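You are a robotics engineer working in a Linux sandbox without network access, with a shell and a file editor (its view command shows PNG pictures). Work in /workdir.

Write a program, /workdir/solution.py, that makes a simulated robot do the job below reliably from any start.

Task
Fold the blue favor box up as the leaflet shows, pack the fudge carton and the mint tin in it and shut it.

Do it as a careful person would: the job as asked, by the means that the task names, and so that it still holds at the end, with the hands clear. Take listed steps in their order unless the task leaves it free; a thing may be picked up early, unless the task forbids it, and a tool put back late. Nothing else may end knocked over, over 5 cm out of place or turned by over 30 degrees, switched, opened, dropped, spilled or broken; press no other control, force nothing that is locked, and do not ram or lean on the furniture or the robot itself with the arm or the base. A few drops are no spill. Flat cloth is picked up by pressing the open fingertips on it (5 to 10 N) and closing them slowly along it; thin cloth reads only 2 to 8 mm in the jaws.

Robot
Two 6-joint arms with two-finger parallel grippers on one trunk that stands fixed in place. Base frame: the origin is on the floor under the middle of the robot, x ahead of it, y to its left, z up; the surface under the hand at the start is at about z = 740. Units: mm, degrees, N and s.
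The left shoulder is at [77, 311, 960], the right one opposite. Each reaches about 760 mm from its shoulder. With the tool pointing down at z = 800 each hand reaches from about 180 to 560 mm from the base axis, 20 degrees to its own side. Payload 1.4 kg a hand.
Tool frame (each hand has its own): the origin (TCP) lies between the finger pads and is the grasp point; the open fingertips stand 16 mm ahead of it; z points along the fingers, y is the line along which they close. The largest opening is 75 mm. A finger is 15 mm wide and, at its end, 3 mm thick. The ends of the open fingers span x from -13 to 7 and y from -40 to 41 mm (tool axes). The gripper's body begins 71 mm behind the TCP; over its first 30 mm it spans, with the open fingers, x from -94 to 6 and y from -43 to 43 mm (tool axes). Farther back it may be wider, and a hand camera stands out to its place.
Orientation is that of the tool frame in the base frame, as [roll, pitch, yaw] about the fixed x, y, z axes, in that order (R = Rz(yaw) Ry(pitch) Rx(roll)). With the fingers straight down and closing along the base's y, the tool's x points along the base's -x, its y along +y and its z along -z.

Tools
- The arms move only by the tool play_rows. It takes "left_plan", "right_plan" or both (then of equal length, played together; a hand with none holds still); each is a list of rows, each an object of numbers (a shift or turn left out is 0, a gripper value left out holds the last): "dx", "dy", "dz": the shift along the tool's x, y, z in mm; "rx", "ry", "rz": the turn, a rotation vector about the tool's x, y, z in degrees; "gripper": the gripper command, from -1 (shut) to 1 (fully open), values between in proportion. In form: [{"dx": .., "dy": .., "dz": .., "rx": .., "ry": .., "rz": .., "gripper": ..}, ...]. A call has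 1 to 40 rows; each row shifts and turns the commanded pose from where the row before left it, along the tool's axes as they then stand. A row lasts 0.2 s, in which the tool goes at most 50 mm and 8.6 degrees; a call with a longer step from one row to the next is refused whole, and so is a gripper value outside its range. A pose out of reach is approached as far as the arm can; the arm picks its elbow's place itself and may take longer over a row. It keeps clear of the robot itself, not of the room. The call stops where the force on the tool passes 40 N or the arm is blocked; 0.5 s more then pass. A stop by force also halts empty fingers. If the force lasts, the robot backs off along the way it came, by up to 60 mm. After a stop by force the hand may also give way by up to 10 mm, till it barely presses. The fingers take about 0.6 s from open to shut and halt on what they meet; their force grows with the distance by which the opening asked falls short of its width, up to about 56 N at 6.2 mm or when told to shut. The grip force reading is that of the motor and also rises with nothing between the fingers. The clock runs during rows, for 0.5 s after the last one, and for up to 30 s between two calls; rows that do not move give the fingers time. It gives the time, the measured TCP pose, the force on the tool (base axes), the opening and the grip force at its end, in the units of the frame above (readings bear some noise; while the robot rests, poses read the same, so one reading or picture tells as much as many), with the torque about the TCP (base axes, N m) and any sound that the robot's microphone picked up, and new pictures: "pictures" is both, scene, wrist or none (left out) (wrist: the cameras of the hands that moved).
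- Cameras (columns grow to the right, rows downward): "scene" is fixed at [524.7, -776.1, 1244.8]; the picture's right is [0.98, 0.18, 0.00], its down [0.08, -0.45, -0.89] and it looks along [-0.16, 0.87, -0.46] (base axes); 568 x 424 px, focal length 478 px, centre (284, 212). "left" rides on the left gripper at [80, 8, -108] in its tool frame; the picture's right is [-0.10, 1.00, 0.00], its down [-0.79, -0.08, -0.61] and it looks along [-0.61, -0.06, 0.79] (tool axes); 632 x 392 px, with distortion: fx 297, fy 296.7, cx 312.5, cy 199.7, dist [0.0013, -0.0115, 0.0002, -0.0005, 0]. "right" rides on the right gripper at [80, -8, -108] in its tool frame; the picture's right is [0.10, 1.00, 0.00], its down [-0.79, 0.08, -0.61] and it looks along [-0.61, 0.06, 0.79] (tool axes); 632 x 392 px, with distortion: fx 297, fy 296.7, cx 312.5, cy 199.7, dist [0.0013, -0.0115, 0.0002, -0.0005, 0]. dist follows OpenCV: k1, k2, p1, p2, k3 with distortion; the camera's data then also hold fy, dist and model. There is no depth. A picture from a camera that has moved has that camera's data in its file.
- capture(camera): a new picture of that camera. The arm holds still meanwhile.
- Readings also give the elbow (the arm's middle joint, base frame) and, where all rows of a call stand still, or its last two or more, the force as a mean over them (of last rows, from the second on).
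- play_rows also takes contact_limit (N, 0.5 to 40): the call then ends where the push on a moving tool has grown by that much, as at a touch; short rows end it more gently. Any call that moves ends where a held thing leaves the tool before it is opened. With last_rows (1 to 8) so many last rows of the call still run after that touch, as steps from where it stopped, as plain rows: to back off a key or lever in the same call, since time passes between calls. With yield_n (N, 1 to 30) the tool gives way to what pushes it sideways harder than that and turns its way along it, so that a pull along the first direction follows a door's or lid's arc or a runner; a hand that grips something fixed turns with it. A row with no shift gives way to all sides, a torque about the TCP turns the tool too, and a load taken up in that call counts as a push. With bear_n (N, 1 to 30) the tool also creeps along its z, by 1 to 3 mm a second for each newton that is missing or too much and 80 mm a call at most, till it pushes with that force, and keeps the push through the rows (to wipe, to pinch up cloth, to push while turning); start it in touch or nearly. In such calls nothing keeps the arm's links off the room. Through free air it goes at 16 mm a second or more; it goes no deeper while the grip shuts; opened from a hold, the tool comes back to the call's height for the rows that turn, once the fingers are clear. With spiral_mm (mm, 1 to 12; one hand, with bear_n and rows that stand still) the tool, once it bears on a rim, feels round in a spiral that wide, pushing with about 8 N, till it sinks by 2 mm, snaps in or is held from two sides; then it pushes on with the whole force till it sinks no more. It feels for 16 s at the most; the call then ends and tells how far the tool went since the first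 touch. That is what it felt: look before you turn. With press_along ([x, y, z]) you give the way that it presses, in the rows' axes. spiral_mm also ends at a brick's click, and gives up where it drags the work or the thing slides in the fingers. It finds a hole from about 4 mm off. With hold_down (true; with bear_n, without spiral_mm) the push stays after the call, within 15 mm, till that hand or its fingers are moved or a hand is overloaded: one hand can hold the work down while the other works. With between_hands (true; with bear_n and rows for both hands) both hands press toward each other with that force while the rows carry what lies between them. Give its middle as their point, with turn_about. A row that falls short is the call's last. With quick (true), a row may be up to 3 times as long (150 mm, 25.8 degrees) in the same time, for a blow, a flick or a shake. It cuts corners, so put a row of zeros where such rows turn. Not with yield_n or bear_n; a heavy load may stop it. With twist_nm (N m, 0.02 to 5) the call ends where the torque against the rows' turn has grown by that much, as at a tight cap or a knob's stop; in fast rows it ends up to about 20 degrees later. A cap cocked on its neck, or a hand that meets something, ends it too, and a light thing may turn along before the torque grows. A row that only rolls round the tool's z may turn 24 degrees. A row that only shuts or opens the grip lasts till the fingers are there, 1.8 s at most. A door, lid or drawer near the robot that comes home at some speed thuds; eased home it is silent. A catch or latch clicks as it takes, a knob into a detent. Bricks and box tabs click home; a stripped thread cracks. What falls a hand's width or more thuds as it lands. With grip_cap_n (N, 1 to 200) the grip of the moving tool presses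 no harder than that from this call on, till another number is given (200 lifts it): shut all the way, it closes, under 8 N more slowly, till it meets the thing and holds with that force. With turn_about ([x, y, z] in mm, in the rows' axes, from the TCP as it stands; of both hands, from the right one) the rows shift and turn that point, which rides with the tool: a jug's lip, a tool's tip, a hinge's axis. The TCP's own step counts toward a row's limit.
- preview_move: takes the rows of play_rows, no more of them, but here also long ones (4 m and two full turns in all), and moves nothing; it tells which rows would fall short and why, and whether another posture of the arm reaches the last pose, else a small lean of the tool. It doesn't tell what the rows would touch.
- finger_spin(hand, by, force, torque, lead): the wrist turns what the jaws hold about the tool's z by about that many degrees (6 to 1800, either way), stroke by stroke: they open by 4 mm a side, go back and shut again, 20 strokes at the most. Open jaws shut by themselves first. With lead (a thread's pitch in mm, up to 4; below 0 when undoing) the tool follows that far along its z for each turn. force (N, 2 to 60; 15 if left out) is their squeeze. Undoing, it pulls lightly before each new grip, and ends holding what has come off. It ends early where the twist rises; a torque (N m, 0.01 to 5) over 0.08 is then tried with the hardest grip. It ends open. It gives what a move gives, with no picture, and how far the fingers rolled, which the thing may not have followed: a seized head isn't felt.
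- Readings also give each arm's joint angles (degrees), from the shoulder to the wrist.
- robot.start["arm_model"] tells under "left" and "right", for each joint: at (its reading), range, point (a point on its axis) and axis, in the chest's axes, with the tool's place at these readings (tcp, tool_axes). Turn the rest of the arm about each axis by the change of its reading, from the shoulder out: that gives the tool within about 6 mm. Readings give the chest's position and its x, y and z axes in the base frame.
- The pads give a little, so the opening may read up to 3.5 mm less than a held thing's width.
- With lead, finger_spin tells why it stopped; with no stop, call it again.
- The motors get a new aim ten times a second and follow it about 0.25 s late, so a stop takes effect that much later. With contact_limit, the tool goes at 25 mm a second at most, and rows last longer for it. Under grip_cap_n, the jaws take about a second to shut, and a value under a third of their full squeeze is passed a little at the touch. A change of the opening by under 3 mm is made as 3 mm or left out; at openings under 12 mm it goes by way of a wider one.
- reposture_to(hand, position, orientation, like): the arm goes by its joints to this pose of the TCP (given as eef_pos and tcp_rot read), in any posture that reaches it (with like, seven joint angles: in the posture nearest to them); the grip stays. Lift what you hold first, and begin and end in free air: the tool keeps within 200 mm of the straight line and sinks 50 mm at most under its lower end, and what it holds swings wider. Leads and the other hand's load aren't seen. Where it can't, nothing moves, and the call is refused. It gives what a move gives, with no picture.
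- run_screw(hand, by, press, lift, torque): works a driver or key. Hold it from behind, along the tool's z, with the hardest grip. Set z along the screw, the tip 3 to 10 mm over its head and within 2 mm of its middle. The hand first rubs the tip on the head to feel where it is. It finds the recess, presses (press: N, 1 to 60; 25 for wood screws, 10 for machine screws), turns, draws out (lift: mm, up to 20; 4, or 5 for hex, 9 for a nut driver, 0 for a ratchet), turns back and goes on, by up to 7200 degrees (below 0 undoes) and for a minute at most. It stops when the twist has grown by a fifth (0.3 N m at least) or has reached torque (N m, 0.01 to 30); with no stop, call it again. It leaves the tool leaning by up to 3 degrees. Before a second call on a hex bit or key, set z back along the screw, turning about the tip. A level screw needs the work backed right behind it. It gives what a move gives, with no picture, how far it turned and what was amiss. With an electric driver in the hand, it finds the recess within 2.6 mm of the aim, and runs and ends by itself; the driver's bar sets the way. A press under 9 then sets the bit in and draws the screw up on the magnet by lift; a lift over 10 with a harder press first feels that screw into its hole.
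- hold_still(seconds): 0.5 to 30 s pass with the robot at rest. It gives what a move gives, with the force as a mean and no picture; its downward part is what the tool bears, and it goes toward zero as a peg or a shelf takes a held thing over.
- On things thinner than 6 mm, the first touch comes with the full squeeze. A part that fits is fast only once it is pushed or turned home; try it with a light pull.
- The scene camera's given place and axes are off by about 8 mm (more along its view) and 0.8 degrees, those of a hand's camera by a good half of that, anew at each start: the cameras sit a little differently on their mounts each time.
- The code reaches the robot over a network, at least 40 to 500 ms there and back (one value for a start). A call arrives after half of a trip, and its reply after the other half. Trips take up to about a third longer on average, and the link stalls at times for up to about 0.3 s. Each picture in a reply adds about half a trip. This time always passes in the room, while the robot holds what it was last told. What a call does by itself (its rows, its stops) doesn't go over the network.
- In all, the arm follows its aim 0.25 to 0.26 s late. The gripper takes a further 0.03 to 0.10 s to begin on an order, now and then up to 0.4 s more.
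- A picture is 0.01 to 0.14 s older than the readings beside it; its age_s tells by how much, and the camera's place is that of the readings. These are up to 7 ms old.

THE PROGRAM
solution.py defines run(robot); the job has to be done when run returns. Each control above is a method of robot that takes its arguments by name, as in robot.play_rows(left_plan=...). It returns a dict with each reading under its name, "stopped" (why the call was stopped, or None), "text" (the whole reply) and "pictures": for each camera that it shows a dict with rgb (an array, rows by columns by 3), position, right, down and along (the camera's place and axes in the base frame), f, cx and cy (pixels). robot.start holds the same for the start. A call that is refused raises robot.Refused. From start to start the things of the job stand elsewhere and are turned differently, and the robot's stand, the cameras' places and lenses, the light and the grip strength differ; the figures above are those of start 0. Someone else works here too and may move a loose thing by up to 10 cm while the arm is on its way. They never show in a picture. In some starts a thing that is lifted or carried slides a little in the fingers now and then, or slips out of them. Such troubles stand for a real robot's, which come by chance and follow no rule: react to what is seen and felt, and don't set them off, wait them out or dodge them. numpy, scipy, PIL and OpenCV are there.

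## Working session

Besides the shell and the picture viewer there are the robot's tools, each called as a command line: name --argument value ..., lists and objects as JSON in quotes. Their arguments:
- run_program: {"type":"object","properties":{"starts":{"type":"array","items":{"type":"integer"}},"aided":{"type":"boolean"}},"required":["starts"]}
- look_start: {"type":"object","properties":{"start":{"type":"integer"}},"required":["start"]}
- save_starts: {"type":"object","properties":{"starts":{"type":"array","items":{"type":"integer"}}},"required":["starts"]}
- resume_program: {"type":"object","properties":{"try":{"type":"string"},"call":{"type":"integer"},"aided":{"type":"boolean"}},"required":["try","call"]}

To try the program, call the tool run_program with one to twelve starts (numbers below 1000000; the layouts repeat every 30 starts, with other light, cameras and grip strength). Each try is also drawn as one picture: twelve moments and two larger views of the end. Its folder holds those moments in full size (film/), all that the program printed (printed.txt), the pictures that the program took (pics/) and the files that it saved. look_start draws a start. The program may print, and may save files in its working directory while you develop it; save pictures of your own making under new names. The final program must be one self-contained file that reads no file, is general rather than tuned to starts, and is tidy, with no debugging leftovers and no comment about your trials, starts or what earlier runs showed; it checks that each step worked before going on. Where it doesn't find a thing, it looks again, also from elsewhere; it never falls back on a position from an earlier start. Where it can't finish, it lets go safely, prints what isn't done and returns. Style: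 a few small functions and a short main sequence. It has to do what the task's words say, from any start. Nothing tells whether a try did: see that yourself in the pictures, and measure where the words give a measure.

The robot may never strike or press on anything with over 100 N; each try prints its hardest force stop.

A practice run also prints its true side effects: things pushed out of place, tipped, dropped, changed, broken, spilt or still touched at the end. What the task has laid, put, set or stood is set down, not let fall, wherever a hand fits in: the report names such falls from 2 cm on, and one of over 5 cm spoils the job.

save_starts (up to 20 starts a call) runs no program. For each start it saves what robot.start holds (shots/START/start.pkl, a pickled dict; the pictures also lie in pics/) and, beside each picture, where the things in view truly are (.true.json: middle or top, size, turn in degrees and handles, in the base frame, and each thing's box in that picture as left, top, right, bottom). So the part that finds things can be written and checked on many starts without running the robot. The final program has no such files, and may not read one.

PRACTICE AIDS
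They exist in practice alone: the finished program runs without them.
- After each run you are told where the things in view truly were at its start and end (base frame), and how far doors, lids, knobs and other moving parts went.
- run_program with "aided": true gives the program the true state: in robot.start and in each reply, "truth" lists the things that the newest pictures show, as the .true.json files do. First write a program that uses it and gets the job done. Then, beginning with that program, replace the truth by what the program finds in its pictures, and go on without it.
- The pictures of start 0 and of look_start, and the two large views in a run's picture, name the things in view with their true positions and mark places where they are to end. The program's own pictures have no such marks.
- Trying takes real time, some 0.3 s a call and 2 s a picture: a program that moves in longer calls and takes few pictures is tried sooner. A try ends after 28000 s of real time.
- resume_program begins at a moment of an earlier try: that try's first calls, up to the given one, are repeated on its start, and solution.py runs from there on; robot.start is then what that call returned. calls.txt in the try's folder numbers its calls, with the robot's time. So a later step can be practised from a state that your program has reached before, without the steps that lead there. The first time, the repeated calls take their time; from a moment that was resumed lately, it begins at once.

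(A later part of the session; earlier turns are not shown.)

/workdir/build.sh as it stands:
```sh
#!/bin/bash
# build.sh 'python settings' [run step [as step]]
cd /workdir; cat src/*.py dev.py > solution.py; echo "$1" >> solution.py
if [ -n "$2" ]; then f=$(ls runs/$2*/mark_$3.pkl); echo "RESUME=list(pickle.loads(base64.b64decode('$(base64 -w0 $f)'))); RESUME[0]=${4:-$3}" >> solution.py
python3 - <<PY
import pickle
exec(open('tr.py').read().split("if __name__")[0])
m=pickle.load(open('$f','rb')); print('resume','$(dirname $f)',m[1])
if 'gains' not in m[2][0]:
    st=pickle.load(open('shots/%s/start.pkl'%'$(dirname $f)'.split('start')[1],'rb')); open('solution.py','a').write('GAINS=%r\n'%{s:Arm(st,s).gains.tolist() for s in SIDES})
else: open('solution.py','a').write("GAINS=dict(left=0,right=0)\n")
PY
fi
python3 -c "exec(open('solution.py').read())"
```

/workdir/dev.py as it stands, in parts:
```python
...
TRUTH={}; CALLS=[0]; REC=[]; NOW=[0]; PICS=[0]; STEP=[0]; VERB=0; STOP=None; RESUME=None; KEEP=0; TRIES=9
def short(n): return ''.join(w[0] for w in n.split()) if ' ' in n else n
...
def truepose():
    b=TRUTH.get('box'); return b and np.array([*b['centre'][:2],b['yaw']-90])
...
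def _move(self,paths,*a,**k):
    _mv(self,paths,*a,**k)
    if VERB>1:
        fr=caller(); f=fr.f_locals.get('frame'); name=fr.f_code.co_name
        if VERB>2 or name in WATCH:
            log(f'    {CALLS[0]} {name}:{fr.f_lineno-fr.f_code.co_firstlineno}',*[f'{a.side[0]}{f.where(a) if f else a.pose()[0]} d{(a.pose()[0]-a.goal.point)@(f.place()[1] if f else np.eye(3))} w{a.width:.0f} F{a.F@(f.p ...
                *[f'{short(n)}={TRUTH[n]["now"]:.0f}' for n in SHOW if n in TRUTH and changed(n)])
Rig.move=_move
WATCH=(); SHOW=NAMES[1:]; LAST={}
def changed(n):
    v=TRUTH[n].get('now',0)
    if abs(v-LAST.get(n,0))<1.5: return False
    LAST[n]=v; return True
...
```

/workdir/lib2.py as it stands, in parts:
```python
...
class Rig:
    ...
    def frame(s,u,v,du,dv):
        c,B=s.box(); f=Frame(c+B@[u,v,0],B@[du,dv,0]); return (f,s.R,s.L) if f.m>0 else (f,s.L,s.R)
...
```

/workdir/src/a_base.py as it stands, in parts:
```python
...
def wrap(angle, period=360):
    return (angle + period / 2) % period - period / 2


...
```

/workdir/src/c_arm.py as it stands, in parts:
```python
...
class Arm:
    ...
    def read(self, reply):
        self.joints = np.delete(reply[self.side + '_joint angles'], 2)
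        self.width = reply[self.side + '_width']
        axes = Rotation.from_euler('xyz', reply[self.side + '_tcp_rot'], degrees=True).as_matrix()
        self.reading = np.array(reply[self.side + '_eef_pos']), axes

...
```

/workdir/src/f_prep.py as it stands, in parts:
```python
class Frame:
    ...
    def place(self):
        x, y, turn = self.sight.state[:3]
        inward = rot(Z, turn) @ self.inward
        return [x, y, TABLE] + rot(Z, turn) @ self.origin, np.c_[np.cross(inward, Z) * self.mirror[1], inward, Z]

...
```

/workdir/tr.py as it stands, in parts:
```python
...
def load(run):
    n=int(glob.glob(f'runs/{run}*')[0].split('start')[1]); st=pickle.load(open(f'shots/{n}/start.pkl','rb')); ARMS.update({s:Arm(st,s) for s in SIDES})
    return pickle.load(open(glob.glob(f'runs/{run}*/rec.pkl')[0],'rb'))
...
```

```bash
cd /workdir; cat src/f_prep.py src/g_fold.py
```

```text
class Frame:
    """Axes on the box: x along a hinge, away from the robot, y inward, z up.

    The hand on the outer side is the worker, the other the holder; the left hand works in a mirror image."""

    def __init__(self, rig, origin, inward):
        self.sight, self.origin, self.inward = rig.sight, np.r_[origin, 0], np.r_[inward, 0]
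        mirror = 1 if (rot(Z, self.sight.state[2]) @ self.inward)[1] > 0 else -1
        self.mirror, (self.holder, self.worker) = np.array([1, mirror, 1]), rig.arms[::mirror]

    def place(self):
        x, y, turn = self.sight.state[:3]
        inward = rot(Z, turn) @ self.inward
        return [x, y, TABLE] + rot(Z, turn) @ self.origin, np.c_[np.cross(inward, Z) * self.mirror[1], inward, Z]

    def __call__(self, point, turn=np.eye(3), force=ZERO, opening=None):
        origin, axes = self.place()
        return Way(origin + axes @ point, axes @ turn @ DOWN * self.mirror, axes @ force, opening)

    def where(self, arm):
        origin, axes = self.place()
        return (arm.pose()[0] - origin) @ axes


def lifted(way, height, opening=None):
    return Way(way.point + height * Z, way.axes, ZERO, opening)


# ---------------------------------------------------------------- finding and moving things

def calibrate(rig):
    """Finds the flat blank, and by it and the fingertips the errors of the arms and their cameras."""
    for arm in rig.arms:
        rig.grip(arm, 75)
    pairs = [rig.overlook(*place) for place in LOOKOUTS]
    for views in zip(*pairs):
        rig.sight.sight_fingers(views)
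    views = sorted(sum(pairs, []), key=lambda view: -np.sum(view.blue[:200] > .3))
    seen = [view.arm for view in views if rig.learn([view], 0)]
    if any(arm not in seen for arm in rig.arms):
        raise Failed('the blank is not to be seen')


def locate(rig, name):
    """The x, y and heading of the carton or the tin."""
    for place in LOOKOUTS:
        votes, *found = max(view.find(name) for view in rig.overlook(*place))
        if votes > 1:
            return np.array(found)
    raise Failed(f'the {name} is not to be seen')


def grasp_at(arm, name, place):
    """The most upright grasp of a thing that the arm reaches."""
    outward = unit(np.r_[place[:2] - arm.pivots[0][:2], 0])
    along = place[2] if name == 'fudge carton' else heading(outward)
    along = heading(outward) + wrap(along - heading(outward), 180)
    for lean in range(0, 41, 4):
        axes = rot(np.cross(outward, Z), lean) @ rot(Z, along) @ DOWN
        way = Way(np.r_[place[:2], TABLE + 9] + axes[:, 2] * (5 - 18 * abs(axes[2, 1])), axes)
        if min(arm.margin(way), arm.margin(lifted(way, 70))) > 5:
            return way
    raise Failed(f'the {name} is out of reach')


def pick(rig, name, place):
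    """Takes a thing by its sides, after a close look; gives the arm that holds it."""
    arm = rig.left if place[1] > 0 else rig.right
    rig.make_room(arm)
    for _ in range(4):
        rig.travel({arm: [lifted(grasp_at(arm, name, place), 70, 75)]}, rest=1)
        votes, *seen = rig.views([arm])[0].find(name)
        if not votes:
            break
        shift, place = np.hypot(*(seen - place)[:2]), np.array(seen)
        if shift < 15:
            way = grasp_at(arm, name, place)
            rig.move({arm: [lifted(way, 25), way]}, speed=12, fix=1)
            rig.grip(arm, 0, grip_cap_n=22)
            check_held(arm, name)
            return arm
    raise Failed(f'the {name} is not where it was')


def check_held(arm, name):
    if abs(arm.width - LABELS[name][1]) > 6:
        raise Failed(f'the {name} is not in the {arm.side} hand')


def set_down(rig, arm, name, path):
    """Carries the held thing along a path, sets it down at its end and lets go."""
    for way in path[:-1]:
        rig.travel({arm: [way]}, speed=20)
        check_held(arm, name)
    rig.move({arm: [lifted(path[-1], 8)]}, speed=10, fix=1)
    rig.move({arm: [path[-1]._replace(force=-3 * Z)]}, speed=5)
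    rig.grip(arm, arm.width + 12, grip_cap_n=200)
    rig.withdraw([arm])


def is_aside(place):
    return abs(place[1]) > 385 and np.hypot(place[0] - 60, abs(place[1]) - 300) < 465


def set_aside(rig, name):
    """Moves a thing to a bare spot of the table beyond the room that the folding needs."""
    place = locate(rig, name)
    if is_aside(place):
        return True
    view = rig.overlook(*LOOKOUTS[1])[int(place[1] < 0)]
    patch = np.stack(np.meshgrid(np.arange(-60, 61, 10), np.arange(-45, 46, 10), [0]), -1)
    spots = [np.array([x, y * view.arm.sign, TABLE + 4]) for y in (415, 440) for x in (380, 330, 430, 290)]
    spot = max(spots, key=lambda spot: round(np.mean(view.sample(view.cover, view.project(spot + patch)) < 0), 1))
    arm = pick(rig, name, place)
    set_down(rig, arm, name, [lifted(arm.goal, 18), Way(spot + 18 * Z, DOWN), Way(spot, DOWN)])


def off_station(rig, station):
    """How far the box has to be shifted and turned to stand at a station."""
    shift, turn = np.r_[station[:2] - rig.sight.state[:2], 0], wrap(station[2] - rig.sight.state[2])
    return shift, turn


def drag(rig, station):
    """Slides the flat blank toward a station under the fingertips: with one hand, or with both to turn it."""
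    (x, y, now), turn = rig.sight.state[:3], off_station(rig, station)[1]
    middle = np.array([x, y, TABLE + 3]) - 50 * rot(Z, now) @ X
    shift = np.r_[station[:2], TABLE + 3] - 50 * rot(Z, station[2]) @ X - middle
    if np.linalg.norm(shift) > 45:
        turn, spots = 0, {rig.left if middle[1] > 0 else rig.right: ZERO}
        rig.make_room(*spots)
    else:
        turn = np.clip(turn, -50, 50)
        spots = {arm: 30 * rot(Z, now) @ X + arm.sign * 100 * rot(Z, -turn / 2) @ Y for arm in rig.arms}
    paths = {}
    for arm, spot in spots.items():
        points = np.array([middle + shift * k + rot(Z, turn * k) @ spot for k in np.linspace(0, 1, 7)])
        pulls = 4.5 * unit(np.gradient(points, axis=0)) - 6 * Z
        axes = rot(X, -25 * arm.sign) @ rot(Y, np.interp(points[:, 0].min(), [270, 370], [12, -12])) @ DOWN
        paths[arm] = [Way(points[0], axes), Way(points[0], axes, -6 * Z)] + [
            Way(point, axes, pull) for point, pull in zip(points[1:], pulls[1:])] + [Way(points[-1], axes, -6 * Z)]
    rig.hover({arm: [lifted(path[0], 40, 0)] for arm, path in paths.items()})
    rig.move(paths, speed=10)
    rig.withdraw(paths, 60)
    rig.sight.state[:3] = *(middle + shift + 50 * rot(Z, now + turn) @ X)[:2], now + turn


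def carry(rig, station):
    """Slides the box toward a station by a side, or by the front once the lid is up, as far as one grip allows."""
    (x, y, now), (shift, turn), choices = rig.sight.state[:3], off_station(rig, station), []
    for arm, spot, flip in product(rig.arms, [58 * X] if rig.sight['back wall'] > 15 else [89 * Y, -89 * Y], (90, -90)):
        path, margins = [], [np.inf]
        for k in np.linspace(0, 1, 9):
            axes = rot(Z, now + turn * k)
            way = Way([x, y, TABLE + 30] + shift * k + axes @ spot, axes @ rot(Z, heading(spot) + flip) @ DOWN)
            margins.append(arm.margin(lifted(way, 50)))
            if margins[-1] < 6:
                break
            path.append(way)
        choices.append((len(path), min(margins[:len(path) + 1]), arm, path))
    count, _, arm, path = max(choices, key=lambda choice: choice[:2])
    if count < 2:
        raise Failed('the box is out of reach')
    rig.make_room(arm)
    rig.hover({arm: [lifted(path[0], 120, 50), lifted(path[0], 50)]})
    rig.move({arm: path[:1]}, speed=10, fix=1)
    rig.grip(arm, 0)
    rig.move({arm: path}, speed=10, turn=4, fix=1)
    rig.grip(arm, 50)
    rig.withdraw([arm], 80)
    rig.sight.state[:3] += np.r_[shift[:2], turn] * (count - 1) / 8


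def bring(rig, station):
    """Gets the box to the station that suits the next step."""
    for _ in range(12):
        shift, turn = off_station(rig, station)
        if np.linalg.norm(shift) < 16 and abs(turn) < 6:
            return
        flat = min(rig.sight[f'{side} side'] for side in SIDES) < 65
        (drag if flat else carry)(rig, station)
        rig.survey()
    raise Failed('the box does not come to its place')


# ---------------------------------------------------------------- folding

def polar(angle, radius):
    """A point of a panel that stands at an angle on the frame's hinge."""
    return radius * np.array([0, -cos(angle), sin(angle)])


def normal(angle):
    return np.array([0, sin(angle), cos(angle)])


def lean(angle):
    return rot(Z, 7) @ rot(X, angle) @ rot(Y, 3)


def hold(rig, frame, x, y, pitch=-5):
    """The holder pins the card to the table with its shut fingers, leaning away from the worker."""
    holder, away = frame.holder, rot(X, -35) @ rot(Y, pitch)
    rig.hover({holder: [frame([x, y, 110], away, opening=0), frame([x, y, 65], away)],
               frame.worker: [frame([0, -110, 120], lean(12), opening=75)]})
    rig.move({holder: [frame([x, y, 20], away)]}, rest=0)
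    rig.move({holder: [frame([x, y, 4], away), frame([x, y, 4], away, -14 * Z)]}, speed=8)


def meet(rig, frame, width, push):
    """Slides the outer fingertip along the table up to a panel's edge; gives the table's height as felt."""
    worker, upright = frame.worker, lean(9)
    worker.use(frame.mirror * [-2, -28, 16])
    rig.hover({worker: [frame([0, -width - 15, 45], upright, opening=56), frame([0, -width - 15, 30], upright)]})
    rig.move({worker: [frame([0, -width - 15, 15], upright), frame([0, -width - 15, 0], upright, -7 * Z)]}, speed=10)
    table = frame.where(worker)[2]
    forces = [0, .6 * push, -5], [0, push, -5], [0, push, -5], [0, push, -6]
    rig.move({worker: [frame([0, 2 - width, table], upright, force) for force in forces]}, speed=5)
    return table


def lift(rig, frame, width, drop, top, stance):
    """Follows a panel's edge, which sticks to the pad, up its arc; drop is the edge's height over the fingertip.

    For each angle, stance gives the finger's lean and the forces along and across the panel."""
    worker, aim = frame.worker, frame.where(frame.worker)
    for _ in range(20):
        point = frame.where(worker) * [0, 1, 1]
        angle = heading([-point[1], point[2] + drop])
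        if np.linalg.norm(point + drop * Z) < .65 * width or angle > top + 25:
            break
        if angle > top - 3:
            return
        ahead = min(top, angle + 700 / width)
        lag = np.clip((aim - point) @ normal(angle), -10, 25)
        aim = point + polar(ahead, width) - polar(angle, width) + lag * normal(ahead)
        tilt, along, across = stance(ahead)
        rig.move({worker: [frame(aim, lean(tilt), across * normal(ahead) - polar(ahead, along))]}, speed=6, rest=0)
    raise Failed('the panel slipped off the finger')


def nip(rig, frame, width, top, stance):
    """Lifts a flat panel by the friction of a pad on its edge, far enough for it to stay off the table."""
    worker = frame.worker
    lift(rig, frame, width, -meet(rig, frame, width, 8), top, stance)
    rig.wait(2)
    away = Way(worker.goal.point + frame.place()[1] @ polar(top, 4), worker.goal.axes)
    rig.move({worker: [away, frame([0, -width - 20, 35], lean(9))]}, speed=10, rest=0)


def reach_under(rig, frame, width, rest, top, push, force):
    """Raises a panel that stands at the angle rest to the angle top; gives the table's height as felt."""
    table = meet(rig, frame, width * cos(rest), 6)
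    lift(rig, frame, width, width * sin(rest) - table, top, lambda angle: (4, np.interp(angle, [25, 70], [push, 0]), force))
    return table


def overbend(rig, frame, width, table, top, moment):
    """Bends a steep panel over to the angle top, holds it there and eases off."""
    worker, hinge, more = frame.worker, (table + 3) * Z, 0

    def at(angle):
        reach = width - np.interp(angle, [110, 150], [18, 11])
        return frame(hinge + polar(angle, reach), lean(np.interp(angle, [60, 150], [4, 28])),
                     normal(angle) * moment / reach - more * Z, 44)
    worker.use(frame.mirror * [-2, -22, 16])
    rig.move({worker: [at(angle) for angle in np.linspace(82, top - 8, 7)]}, speed=6, rest=0)
    for _ in range(7):
        rig.move({worker: [at(top)]}, rest=3)
        _, y, z = frame.where(worker) - hinge
        short = top - heading([-y, z]) % 360
        if short < 1.5:
            break
        more += min(4, .3 * short)
    rig.wait(8)
    back = [frame(polar(angle, width - 10), lean(20)) for angle in np.linspace(top, 55, 5)]
    rig.move({worker: back + [frame([0, -width, 90], lean(20))]}, speed=10)


def crease(rig, name, hinge, inward, width, pin, top, moment):
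    """Folds up a panel that lies on the table; one that fell just short before is bent farther."""
    frame, rest = Frame(rig, hinge, inward), rig.sight[name]
    if rest > .45 * top:
        rig.extra[name] += max(3, top - (rest + 3) / .6)
    hold(rig, frame, *pin)
    if rest < 8:
        nip(rig, frame, width, 36, lambda angle: (9 - .35 * angle, 8, moment / width))
        rest = rig.sight[name] = 11
    table = reach_under(rig, frame, width, rest, 72, 6, moment / width)
    overbend(rig, frame, width, table, top + rig.extra[name], moment)
    rig.withdraw([frame.holder])
    rig.sight[name] = .6 * top


def fold_side(rig, side):
    crease(rig, f'{side} side', (0, -86.5 * SIDES[side]), (0, SIDES[side]), 51.3, (0, 100), 152, 130)
    rig.sight[f'{side} front ear'] = rig.sight[f'{side} back ear'] = -12  # the base bends them back a little


def fold_wing(rig, side):
    crease(rig, f'{side} lid wing', (-182, -82 * SIDES[side]), (0, SIDES[side]), 44.5, (8, 92, 12), 155, 90)


def fold_flap(rig):
    crease(rig, 'lid flap', (-225.6, 0), (1, 0), 44.4, (-28, 72), 90, 120)


def fold_ear(rig, side, end):
    """Grips an ear of a raised side and turns it in."""
    frame, name, start = Frame(rig, (0, 0), (-1, 0)), f'{side} {end} ear', rig.sight[f'{side} {end} ear']
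    worker, far, back = frame.worker, SIDES[side] * frame.mirror[1] * -1, 1 if end == 'back' else -1

    def along(angle):
        return np.array([-far * sin(angle), back * cos(angle), 0])

    def at(angle, up=0, opening=None):
        point = [87.5 * far, 58 * back, 31 + up] + (43 + 3 * far) * along(angle)
        return frame(point, rot(Z, wrap(heading(along(75)), 180) + far * back * (max(angle, 25) - 75)), ZERO, opening)
    hold(rig, frame, 0, 200 if end == 'back' else 90)
    rig.hover({worker: [at(start, 74, 64), at(start, 39)]})
    rig.move({worker: [at(start)]}, speed=10, fix=1)
    rig.move({worker: [at(max(start, 25), -2, 0)]}, speed=4, rest=3)
    if worker.width < 1:
        raise Failed(f'the {name} is not between the fingers')
    rig.move({worker: [at(angle) for angle in between(max(start, 25), 150, 10)]}, speed=8)
    rig.wait(8)
    rig.move({worker: [at(angle) for angle in between(150, 90, 4)]}, speed=8)
    rig.grip(worker, 30)
    rig.withdraw(rig.arms)
    rig.sight[name] = 88


def on_inner_wall(front, top, reach):
    """A point so far beyond the front wall's upper edge, for these angles of that wall and of what follows it."""
    return 1.5 * Z + polar(front, 51.25) + polar(front + top, reach)


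def lift_front(rig, frame, flat):
    """Lifts the front wall, with the wall top and the inner wall, far enough to stay off the table."""
    width = 106.5
    if flat:
        nip(rig, frame, width, 30, lambda angle: (9 - .8 * angle, 9, 1.5))
        rig.sight['wall top'] = 15
    reach_under(rig, frame, width, 7, 75, 3, 1.5)
    rig.move({frame.worker: [frame(polar(50, width), lean(10)), frame([0, -125, 100], lean(20))]}, speed=12, rest=0)
    rig.withdraw([frame.holder])
    rig.sight['front wall'], rig.sight['wall top'] = 30, 25


def inner_finger(frame, point, tilt, opening, force=ZERO):
    return frame(point - rot(X, tilt) @ Y * opening / 2, rot(X, tilt), force, opening)


def roll_front(rig, frame, front, rest):
    """Stands the front wall up and rolls the inner wall over the ears, till the fingers straddle both."""
    worker, top = frame.worker, 52.75 * Z

    def behind(front, rest):
        angle = front + rest
        if rest > 75:  # a wall that has sprung back is pushed by the outer finger
            return inner_finger(frame, polar(front, 42) + 60 * rot(X, 35) @ Y, 35, 58, 2 * normal(front))
        point = on_inner_wall(front, rest, 38) - max(1.5, 25.5 - .3 * angle) * normal(angle)
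        return inner_finger(frame, point, np.interp(angle, [90, 180], [25, 5]), 56, 2 * normal((front + angle) / 2))
    keys = [*np.linspace((front, rest), (50, 70), 5), (70, 72), (88, 72)]
    path = [behind(*angles) for angles in (keys if rest <= 75 else np.linspace((front, rest), (90, rest), 5))]
    away = Way(path[0].point - 18 * frame.place()[1][:, 1], path[0].axes)
    rig.hover({worker: [lifted(away, 70, 56), away]})
    for way in path:
        rig.move({worker: [way]}, speed=6, rest=0)
    rig.move({worker: [inner_finger(frame, top + polar(a, 40) - 1.5 * normal(a), 45 - a / 4.5, 56, 4 * normal(a))
                       for a in (170, 180)]}, speed=6)
    for a in (15, 30, 45):
        point = top + 6.85 * Y + polar(180 + a, 36) - 1.5 * normal(180 + a)
        opening = point[1] + 1.5 + max(0, 10 - a / 3)
        rig.move({worker: [inner_finger(frame, point, max(0, 5 - a / 6), opening, [0, .8, -5 * cos(a)])]}, speed=4, rest=2)


def lock_front(rig, frame):
    """Pinches both walls together at their foot, where the tabs drag on the floor, and presses the tabs home."""
    worker, rig.clicks = frame.worker, 0

    def pinch(height, opening, down):
        rig.move({worker: [frame([0, max(3.5, opening / 2 - 2), height], force=[0, .8, -down], opening=opening)]}, speed=3, rest=3)
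    for _ in range(3):
        pinch(5, 32, 4)
        pinch(7, 0, -1)
        if worker.width < 12:
            break
    for _ in range(3):
        pinch(7, 13, 0)
        pinch(28, 13, -2)
        pinch(26, 0, 0)
        rig.grip(worker, 0, grip_cap_n=10)
        for force in 10, 16, 22:
            pinch(20, 0, force)
        pinch(18, 0, 0)
        rig.grip(worker, 13, grip_cap_n=200)
        if rig.clicks > 1:
            break
    rig.grip(worker, 40)


def fold_front(rig):
    frame, front, rest = Frame(rig, (61.5, 0), (-1, 0)), rig.sight['front wall'], rig.sight['wall top'] + rig.sight['inner wall']
    _, y, z = on_inner_wall(front, rest, 55)
    hold(rig, frame, 0, 82)
    if y < -60 and z < 35:
        return lift_front(rig, frame, z < 10)
    roll_front(rig, frame, front, rest)
    lock_front(rig, frame)
    rig.withdraw(rig.arms, 120)
    rig.sight['front wall'], rig.sight['wall top'], rig.sight['inner wall'] = 90, 84, 96
```

```bash
cd /workdir; cat src/h_shut.py src/i_main.py
```

```text
def on_lid(back, lid, reach, out):
    """A point so far along the lid and so far outside it, for these angles of the back wall and the lid."""
    return 1.5 * Z + polar(back, 51) + polar(back + lid, reach) - out * normal(back + lid)


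def on_flap(back, lid, flap, reach, out=0):
    return on_lid(back, lid, 113.1, 0) + polar(back + lid + flap, reach) - out * normal(back + lid + flap)


def raise_back(rig):
    """Draws the back wall up by the lid's flap, so that wall and lid stay off the table."""
    frame = Frame(rig, (-61.5, 0), (1, 0))
    worker, keys = frame.worker, [(0, 0, 72), (30, 5, 62), (55, 4, 50), (76, 0, 36), (40, 2, 60)]

    def at(angles, reach=17, opening=None):
        turn = rot(X, 90 - sum(angles)) @ rot(Y, -28)
        return frame(on_flap(*angles, reach), turn, normal(angles[0]) * min(1, angles[0] / 60), opening)
    hold(rig, frame, 0, 55)
    rig.hover({worker: [at(keys[0], 110, 60), at(keys[0], 70)]})
    rig.move({worker: [at(keys[0])]}, speed=10, fix=1)
    rig.grip(worker, 0)
    for start, end in zip(keys, keys[1:]):
        if end == keys[-1]:
            rig.wait(6)
        rig.move({worker: [at(angles) for angles in between(start, end, 5)]}, speed=12)
    rig.move({worker: [at(keys[-1], 17, 0), at(keys[-1], 20, 75), at(keys[-1], 55)]}, speed=2)
    rig.travel({worker: [frame([0, -130, 200], rot(X, 20) @ rot(Y, -30))]})
    rig.withdraw([frame.holder])
    rig.sight['back wall'] = 33


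# ---------------------------------------------------------------- packing and shutting

def pack(rig, name):
    """Sets a thing into its half of the box, over the front wall or round the lid; true once it is seen there."""
    rig.survey()
    bring(rig, FOR_LID)
    place, frame = locate(rig, name), Frame(rig, (0, 0), (1, 0))
    origin, axes = frame.place()
    if (np.abs((place[:2] - origin[:2]) @ axes[:2, :2]) < [75, 45]).all():
        return True
    arm, half = pick(rig, name, place), 36 if name == 'fudge carton' else -34
    route = [(half, 140, 25), (half, 130, 72)] if arm is rig.left else [(155, -280, 25), (155, -110, 25), (130, -30, 72)]
    path = [frame(point, rot(Z, -90 * arm.sign)) for point in route + [(half, -3, 72), (half, -3, 7)]]
    set_down(rig, arm, name, [lifted(arm.goal, 18)] + path)


def push_lid(frame, back, lid, reach=80, out=3):
    """The worker's shut fingertips push on the outside of the lid."""
    angle = back + lid
    force = normal(angle) * (out < 5) * np.interp(angle, [50, 105], [1, 160 / reach])
    return frame(on_lid(back, lid, reach, out) - 20 * X, rot(X, np.interp(angle, [36, 110], [70, 45])) @ rot(Y, -17), force)


def lower_lid(rig, frame):
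    """Pushes the back wall upright and the lid over, while the holder keeps the box down by its front rim."""
    worker, holder, level = frame.worker, frame.holder, rot(X, -68)
    start = rig.sight['back wall'], rig.sight['lid']
    rig.hover({holder: [frame([0, 170, 110], level, opening=0), frame([0, 104, 75], level)]})
    under = push_lid(frame, *start, out=22)
    rig.travel({worker: [frame([0, -230, 200], rot(X, 40) @ rot(Y, -17), opening=0),
                         Way(under.point - 100 * frame.place()[1][:, 1], under.axes)]})
    rig.move({holder: [frame([0, 104, 62], level)], worker: [under]}, speed=12, fix=1)
    rig.move({holder: [frame([0, 104, 56], level, force) for force in ([0, 0, -6], [0, -5, -14])]}, speed=5)
    keys = start, (70, start[1] + 4), (88, start[1] + 10), (90, max(35, start[1] + 10)), (90, 55)
    for start, end in zip(keys, keys[1:]):
        rig.move({worker: [push_lid(frame, *angles) for angles in between(start, end, 3)]}, speed=8)
    rig.move({worker: [push_lid(frame, 90, 55)]}, fix=1)
    rig.move({holder: [frame([0, 104, 56], level, -5 * Z), frame([0, 106, 64], level), frame([0, 165, 70], level)]}, speed=8)
    rig.move({holder: [frame([0, 165, 115], level)], worker: [push_lid(frame, 90, 62)]}, speed=6)
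    rig.move({worker: [push_lid(frame, 90, 60, 52)]}, speed=5, fix=2)


def tuck_flap(rig, frame):
    """One finger keeps the lid down, the other bends the flap in behind the front wall; the back is backed up."""
    backer, tucker = frame.worker, frame.holder

    def fingers(front, tilt, opening, force):
        return frame(front - rot(X, -tilt) @ Y * opening / 2, rot(X, -tilt) @ rot(Y, -5), force, opening)

    def flap(lid, angle, push=0, up=0):
        front = on_flap(90, lid, angle, 27, 1.5)
        below = (front - on_lid(90, lid, 0, 1.5)) @ normal(90 + lid)
        return fingers(front + up * Z, np.degrees(np.arcsin(below / 48)) + lid - 90, 46, push * normal(90 + lid + angle) - Z)

    def behind(y, push=0, z=44):
        return frame([0, y, z], rot(X, 38) @ rot(Y, -12), [0, push, -.3 * push])
    rig.move({tucker: [frame([0, 165, 150], rot(X, -30)), flap(61, 60, 0, 22)]}, speed=15, fix=1)
    rig.move({tucker: [flap(61, 66, 1)]}, speed=4)
    rig.move({backer: [push_lid(frame, 90, 61, 40, 18), behind(-22, 0, 85), behind(-22)]}, speed=12, rest=0)
    rig.move({backer: [behind(-3)]}, speed=5, fix=1)
    for lid, angle, push in ((61, 80, 2.3), (61, 95, 3.8), (62, 107, 4.5), (68, 107, 4.5), (73, 105, 4.3)):
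        rig.move({tucker: [flap(lid, angle, push)], backer: [behind(-3, push + .5)]}, speed=4)
    for y, z, tilt, opening, push, down in (111, 60, 6, 46, 2.5, 3), (120, 59, 0, 52, 0, 3), (120, 54, -3, 52, 0, 6):
        rig.move({tucker: [fingers([0, y, z], tilt, opening, [0, -push, -down])], backer: [behind(-3, push + 1)]}, speed=3)
    rig.wait(8)
    rig.move({backer: [behind(-30), behind(-60, 0, 120)]}, speed=15)
    rig.withdraw([tucker])


def shut(rig):
    frame = Frame(rig, (-61.5, 0), (1, 0))
    lower_lid(rig, frame)
    tuck_flap(rig, frame)
    rig.sight['back wall'], rig.sight['lid'], rig.sight['lid flap'] = 89, 90, 88


# ---------------------------------------------------------------- the job

# Stations: the x, y and heading of the box that give both hands room for a step.
FOR_SIDES, FOR_ENDS, FOR_WINGS, FOR_LID = np.array([[455, 0, 0], [345, 80, 90], [482, 0, 0], [362, 35, 98.]])


def attempt(rig, what, step, tries=4):
    """Repeats a step until it finds its aim met; after trouble the hands back off and look again."""
    for _ in range(tries):
        try:
            if step():
                return
        except (Failed, rig.robot.Refused) as trouble:
            print(f'Trouble while trying to {what}: {trouble}')
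            rig.recover()
    raise Failed(f'could not {what}')


def fold(rig, station, least, action, *arguments):
    """Works on the card until the pictures show its hinges at these least angles."""
    def step():
        rig.survey(least)
        if all(rig.sight[name] >= angle for name, angle in least.items()):
            return True
        bring(rig, station)
        action(rig, *arguments)
    attempt(rig, 'fold the ' + ' and the '.join(least), step, 6)


def run(robot):
    rig = Rig(robot)
    try:
        attempt(rig, 'find the blank', lambda: calibrate(rig) or True)
        for name in LABELS:
            attempt(rig, f'set the {name} aside', lambda: set_aside(rig, name), 6)
        for side in SIDES:
            fold(rig, FOR_SIDES, {f'{side} side': 82}, fold_side, side)
        for side in SIDES:
            fold(rig, FOR_ENDS, {f'{side} front ear': 80}, fold_ear, side, 'front')
        fold(rig, FOR_ENDS, {'front wall': 84, 'wall top': 40, 'inner wall': 40}, fold_front)
        for side in SIDES:
            fold(rig, FOR_ENDS, {f'{side} back ear': 78}, fold_ear, side, 'back')
        for side in SIDES:
            fold(rig, FOR_WINGS, {f'{side} lid wing': 87}, fold_wing, side)
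        fold(rig, FOR_LID, {'lid flap': 42}, fold_flap)
        fold(rig, FOR_LID, {'back wall': 24}, raise_back)
        for name in LABELS:
            attempt(rig, f'pack the {name}', lambda: pack(rig, name), 6)
        fold(rig, FOR_LID, {'back wall': 80, 'lid': 78, 'lid flap': 0}, shut)
        print('The box is folded, packed and shut.')
    except Failed as trouble:
        print(f'The job is not finished: {trouble}.')
```

```bash
cd /workdir; cat lg2.sh; ls runs | tail -8; ./lg2.sh 092_start2 17 | head -60; ls runs/092_start2 runs/092_start2/film
```

```text
#!/bin/bash
# lg2.sh RUNDIRPREFIX FROMSTEP [TOSTEP] : tidy log of some steps
for d in /workdir/runs/$1*; do echo $d; awk -v a=$2 -v b=${3:-99} '/^== /{s=$2} s>=a&&s<=b' $d/log.txt | sed -E 's/\.( +|\])/\1/g; s/\[ +/[/g; s/  +/ /g; s/-0\b/0/g; s/ (wt|iw)=[0-9-]+\/[0-9]+//g; s/; the commanded pose is now the measured one//' | cut -c1-220; grep -A22 Traceback $d/printed.txt; done; true
088_start2
089_start2
090_start2
091_start2
092_start1
092_start2
092_start3
093_start2
/workdir/runs/092_start2
== 17 fold the back wall and the lid and the lid flap call 536 t 1257
 #538 step lr ok 0.83 [358 39 460] err [-5 -1 -1] bw=26/32 lid=9/0 lf=54/58 4s
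 #540 lower_lid l ok 0.60 [359 39 460] err [-4 -1 -1] bw=27/32 lid=9/0 lf=54/58 0s
 #574 step lr ok 0.82 [357 52 457] err [-5 -1 -1] bw=43/49 lid=48/40 lf=65/72 4s
 #577 carry l ok 0.81 [356 51 457] err [-6 -2 -1] 0s
 #586 bring lr ok 0.82 [364 37 458] err [-4 -2 0] 1s
 #588 lower_lid l ok 0.65 [364 37 458] err [-4 -2 0] 0s
 #622 step lr ok 0.73 [355 73 454] err [-4 -3 -1] bw=65/50 lid=6/41 lf=61/77 rlw=88/93 4s
 #625 carry l ok 0.81 [354 73 455] err [-5 -3 0] bw=69/50 lid=6/41 lf=61/77 rlw=88/93 0s
 #634 bring lr ok 0.65 [362 35 458] err [-3 -3 -1] bw=67/49 lid=7/40 lf=62/77 1s
 #636 lower_lid l ok 0.60 [361 36 458] err [-4 -2 -1] bw=67/49 lid=7/40 lf=62/77 0s
 ! stop stopped in row 7 (left hand): the held thing left the tool
 #671 step lr FAIL 0.22 [326 177 197] err [-49 -2 129] bw=51/62 lid=61/42 lf=61/73 9s
 #673 step lr FAIL 0.15 [353 142 261] err [-22 -37 -167] bw=91/51 lid=41/42 lf=60/73 8s
 #675 step lr FAIL 0.33 [353 142 261] err [-22 -37 -167] bw=32/51 lid=46/42 lf=60/73 7s
 #677 step lr FAIL 0.49 [382 147 336] err [7 -32 -92] bw=46/51 lid=125/42 lf=125/73 6s
 #679 step lr ok 0.75 [383 152 338] err [8 -27 -90] bw=77/51 lid=99/42 lf=99/73 2s
 TROUBLE #679 the box is not to be seen ['step:1220']
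 #687 step lr FAIL 0.30 [383 152 338] err [8 -27 -90] bw=55/51 lid=31/42 lf=60/73 9s
 #689 step lr FAIL 0.27 [383 152 338] err [8 -27 -90] bw=84/51 lid=-6/42 lf=60/73 8s
 #691 step lr FAIL 0.36 [383 152 338] err [8 -27 -90] bw=20/51 lid=89/42 lf=89/73 7s
 #693 step lr FAIL 0.54 [383 152 338] err [8 -27 -90] bw=13/51 lid=88/42 lf=88/73 5s
 #695 step lr ok 0.74 [382 151 338] err [7 -28 -90] bw=85/51 lid=92/42 lf=92/73 2s
 TROUBLE #695 the box is not to be seen ['step:1220']
 #703 step lr FAIL 0.31 [382 151 338] err [7 -28 -90] bw=40/51 lid=51/42 lf=60/73 8s
 #705 step lr FAIL 0.30 [382 151 338] err [7 -28 -90] bw=85/51 lid=-9/42 lf=60/73 7s
 #707 step lr FAIL 0.37 [382 151 338] err [7 -28 -90] bw=18/51 lid=89/42 lf=89/73 6s
 #709 step lr ok 0.60 [381 145 338] err [6 -34 -90] bw=76/51 lid=79/42 lf=78/73 rs=82/90 2s
 #712 carry l FAIL 0.37 [381 145 338] err [6 -34 -90] bw=76/33 lid=79/40 lf=78/107 rs=82/90 2s
 TROUBLE #712 the box is not where it was ['step:1223', 'bring:858', 'carry:842']
END call 718 t 1731.1 pics 127
runs/092_start2:
calls.txt
film
film.png
log.txt
mark_1.pkl
mark_10.pkl
mark_11.pkl
mark_12.pkl
mark_13.pkl
mark_14.pkl
mark_15.pkl
mark_16.pkl
mark_17.pkl
mark_2.pkl
mark_3.pkl
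mark_4.pkl
mark_5.pkl
mark_6.pkl
mark_7.pkl
mark_8.pkl
mark_9.pkl
pics
printed.txt
rec.pkl
solution.py

runs/092_start2/film:
00_0s.png
01_50s.png
02_90s.png
03_160s.png
04_260s.png
05_411s.png
06_576s.png
07_800s.png
08_991s.png
09_1221s.png
10_1431s.png
11_1731s.png
```

```bash
cd /workdir; cat runs/093*/log.txt | head -60
```

```text
== 17 fold the back wall and the lid and the lid flap call 536 t 0
  #538 step lr ok 0.85 [358.  39. 461.] err [-5. -1. -0.] wt=51/95 iw=51/84 bw=28/32 lid=6/0 lf=55/58 4s
    539 lower_lid:4 l[ -6. 106.  73.] d[-6.  2. -2.] w0 F[1. 1. 3.] fw=90 wt=95 iw=84 bw=32 lf=58 ls=90 lfe=90 lbe=87 llw=96 rs=90 rfe=90 rbe=88 rlw=94
  #540 lower_lid l ok 0.55 [358.  39. 460.] err [-5. -1. -1.] wt=51/95 iw=51/84 bw=28/32 lid=6/0 0s
    541 lower_lid:6 r[ -24. -223.   46.] d[-4.  1. -7.] w0 F[-3.  5.  1.]
    543 lower_lid:8 l[ -1. 104.  62.] d[-1. -0.  0.] w0 F[-3.  1.  2.] r[ -18. -124.   54.] d[ 2. -1.  1.] w0 F[ 3. -3. -3.]
    544 lower_lid:9 l[ -0. 105.  49.] d[-0.  1. -7.] w0 F[-3.  4. 16.]
    545 lower_lid:12 r[-21. -32. 132.] d[-1.  2.  4.] w0 F[ 0. -2. -4.] bw=74 lid=6
    546 lower_lid:12 r[-21.  16. 130.] d[-1.  1. -1.] w0 F[-5. -4.  2.] bw=90 lid=13
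    547 lower_lid:12 r[-21.  42. 117.] d[-1. -1. -3.] w0 F[-4. -4.  2.] lid=35 rbe=90
    548 lower_lid:12 r[-21.  62.  97.] d[-1. -2. -4.] w0 F[-3. -4.  4.] lid=56
    550 lower_lid:13 r[-21.  63.  97.] d[-1. -1. -3.] w0 F[ 1. -2. -2.]
    551 lower_lid:14 l[  2. 165.  70.] d[2. 0. 0.] w0 F[-1. -2. -3.]
    552 lower_lid:15 l[  2. 165. 114.] d[ 2.  0. -1.] w0 F[-1. -2. -4.] r[-20.  70.  94.] d[-0.  1.  2.] w0 F[-3. -4.  3.] lid=59
    555 lower_lid:16 r[-20.  44.  82.] d[-0.  0.  0.] w0 F[-5. -1.  3.] lid=56 lbe=90
    557 tuck_flap:14 l[  1.  99. 115.] d[ 1. -1. -2.] w46 F[ 0. -0. -3.]
    558 tuck_flap:15 l[  0. 101.  94.] d[0. 3. 1.] w46 F[-0. -0.  3.] lid=60 lf=66
    559 tuck_flap:16 r[ -0. -26.  44.] d[-0. -4. -0.] w0 F[ 0. -0.  2.]
    561 tuck_flap:17 r[ 1. -3. 44.] d[ 1. -0. -0.] w0 F[-5. -0.  2.]
    562 tuck_flap:19 l[-1. 95. 88.] d[-1.  1. -2.] w46 F[ 4. -4. -0.] r[ 0. -1. 44.] d[0. 2. 0.] w0 F[-5. -1.  2.] bw=87 lid=67 lf=76
    563 tuck_flap:19 l[-0. 87. 88.] d[-0. -1.  2.] w46 F[-0.  3.  3.] r[ 0. -0. 45.] d[0. 3. 1.] w0 F[-5. -3.  2.] lid=65 lf=92
    564 tuck_flap:19 l[-1. 81. 86.] d[-1. -3.  3.] w46 F[-5.  8.  2.] r[ 0.  0. 44.] d[0. 3. 0.] w0 F[-5. -4.  2.] lf=109
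    565 tuck_flap:19 l[-1. 82. 77.] d[-1. -4.  4.] w46 F[ 4. -2.  0.] r[ 1. -0. 44.] d[1. 3. 0.] w0 F[-4. -4.  2.] lid=72 lf=111
    566 tuck_flap:19 l[-0. 85. 68.] d[-0. -4.  2.] w46 F[ 3. -1. -1.] r[ 0. -0. 44.] d[ 0.  3. -0.] w0 F[-5. -4.  3.] lid=78 lf=109
    567 tuck_flap:21 l[ 1. 85. 68.] d[ 1. -3.  6.] w47 F[-4.  8.  4.] r[ 1. -1. 44.] d[ 1.  2. -0.] w0 F[-4. -2.  2.] lf=106
    568 tuck_flap:21 l[ 1. 91. 62.] d[ 1. -3.  3.] w53 F[-4.  4.  2.] r[ 3. -2. 44.] d[3. 1. 0.] w0 F[-4. -1.  1.] lid=84 lf=93
    569 tuck_flap:21 l[ 0. 93. 52.] d[ 0. -1. -0.] w53 F[-4.  5.  4.] r[ 3. -2. 44.] d[3. 1. 0.] w0 F[-3. -2.  2.] lid=94 lf=86
    571 tuck_flap:23 r[  2. -64. 121.] d[ 2. -4.  1.] w0 F[-0.  1. -4.]
    572 tuck_flap:24 l[ -1.  93. 110.] d[ 3.  1. -0.] w53 F[-0.  0. -2.]
END call 572 t 1342.6 pics 2
```

```bash
cd /workdir; sed -n '556,575p' runs/092_start2/calls.txt | cut -c1-300; ls runs/092_start2/pics | tail -50 | head -30; cat runs/092_start2/printed.txt | tail -20 | cut -c1-300
```

```text
556 1308.6 s play_rows
557 1309.7 s play_rows
558 1311.8 s play_rows
559 1314.8 s play_rows
560 1316.5 s play_rows
561 1317.7 s play_rows
562 1319.0 s play_rows
563 1320.4 s play_rows
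564 1321.7 s play_rows
565 1323.2 s play_rows
566 1325.1 s play_rows
567 1326.8 s play_rows
568 1328.8 s play_rows
569 1330.4 s play_rows
570 1339.1 s hold_still
571 1341.7 s play_rows
572 1343.8 s play_rows
573 1347.2 s play_rows
574 1348.1 s play_rows
575 1354.7 s play_rows
738_left.json
738_left.png
738_right.json
738_right.png
740_left.json
740_left.png
740_right.json
740_right.png
742_left.json
742_left.png
742_right.json
742_right.png
750_left.json
750_left.png
750_right.json
750_right.png
752_left.json
752_left.png
752_right.json
752_right.png
754_left.json
754_left.png
754_right.json
754_right.png
756_left.json
756_left.png
756_right.json
756_right.png
758_left.json
758_left.png
Trouble while trying to fold the back wall and the lid and the lid flap: the box is not to be seen
Trouble while trying to fold the back wall and the lid and the lid flap: the box is not to be seen
Trouble while trying to fold the back wall and the lid and the lid flap: the box is not where it was
The job is not finished: could not fold the back wall and the lid and the lid flap.
```

```bash
cd /workdir; python3 - <<'E'
s=open('dev.py').read()
s=s.replace("""                *[f'{short(n)}={TRUTH[n]["now"]:.0f}' for n in SHOW if n in TRUTH and changed(n)])""",
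"""                *[f'{short(n)}={TRUTH[n]["now"]:.0f}' for n in SHOW if n in TRUTH and changed(n)],boxmove(f))""")
s=s.replace("WATCH=(); SHOW","""BOX=[None]
def boxmove(f):
    t=truepose()
    if t is None or f is None: return ''
    t=np.r_[t,TRUTH['box']['centre'][2]]
    if BOX[0] is None: BOX[0]=t
    d=t-BOX[0]; d[2]=wrap(d[2])
    if np.abs(d).max()<1: return ''
    BOX[0]=t; return f'BOX{np.r_[np.r_[d[:2],d[3]]@f.place()[1],d[2]]}'
WATCH=(); SHOW""")
open('dev.py','w').write(s)
E
python3 - <<'E'
import pickle
exec(open('/workdir/tr.py').read().split("if __name__")[0])
m=pickle.load(open('/workdir/runs/092_start2/mark_17.pkl','rb'))
for k in ('box','fudge carton','mint tin','lid','lid flap'): print(k,m[5].get(k))
E
```

```text
box {'name': 'blue favor box', 'centre': [363.0, 40.0, 741.0], 'size': [173.0, 123.0, 3.0], 'yaw': -169.0, 'tilt': 0, 'foot_top_z': [740.0, 743.0]}
fudge carton {'name': 'fudge carton', 'centre': [399.0, 41.0, 752.0], 'size': [90.0, 36.0, 18.0], 'yaw': 102.0, 'tilt': 0, 'foot_top_z': [743.0, 761.0]}
mint tin {'name': 'mint tin', 'centre': [329.0, 32.0, 752.0], 'size': [50.0, 50.0, 18.0], 'yaw': 110.0, 'tilt': 0, 'foot_top_z': [743.0, 761.0]}
lid {'name': 'blue favor box lid', 'centre': [392.0, -109.0, 799.0], 'moves': 'turns', 'axis': [-0.98, -0.19, 0.0], 'pivot': [383.0, -63.0, 769.0], 'now': 0.4, 'shut_open': [90.0, 0.0]}
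lid flap {'name': 'blue favor box lid flap', 'centre': [401.0, -156.0, 851.0], 'handles': [[401.0, -156.0, 864.0]], 'moves': 'turns', 'axis': [-0.98, -0.19, 0.0], 'pivot': [401.0, -156.0, 829.0], 'now': 58.4, 'shut_open': [90.0, 0.0]}
```

```bash
cd /workdir; cat >> dev.py <<'E'
OFF=None
_tuck=tuck_flap
def tuck_flap(rig,frame):
    if OFF: frame.origin=frame.origin+OFF
    _tuck(rig,frame)
E
./build.sh "VERB=2; KEEP=1; TRIES=1; WATCH=('lower_lid','tuck_flap'); OFF=(-8,0,0)" 092_start2 17
```

```text
resume runs/092_start2 536
```

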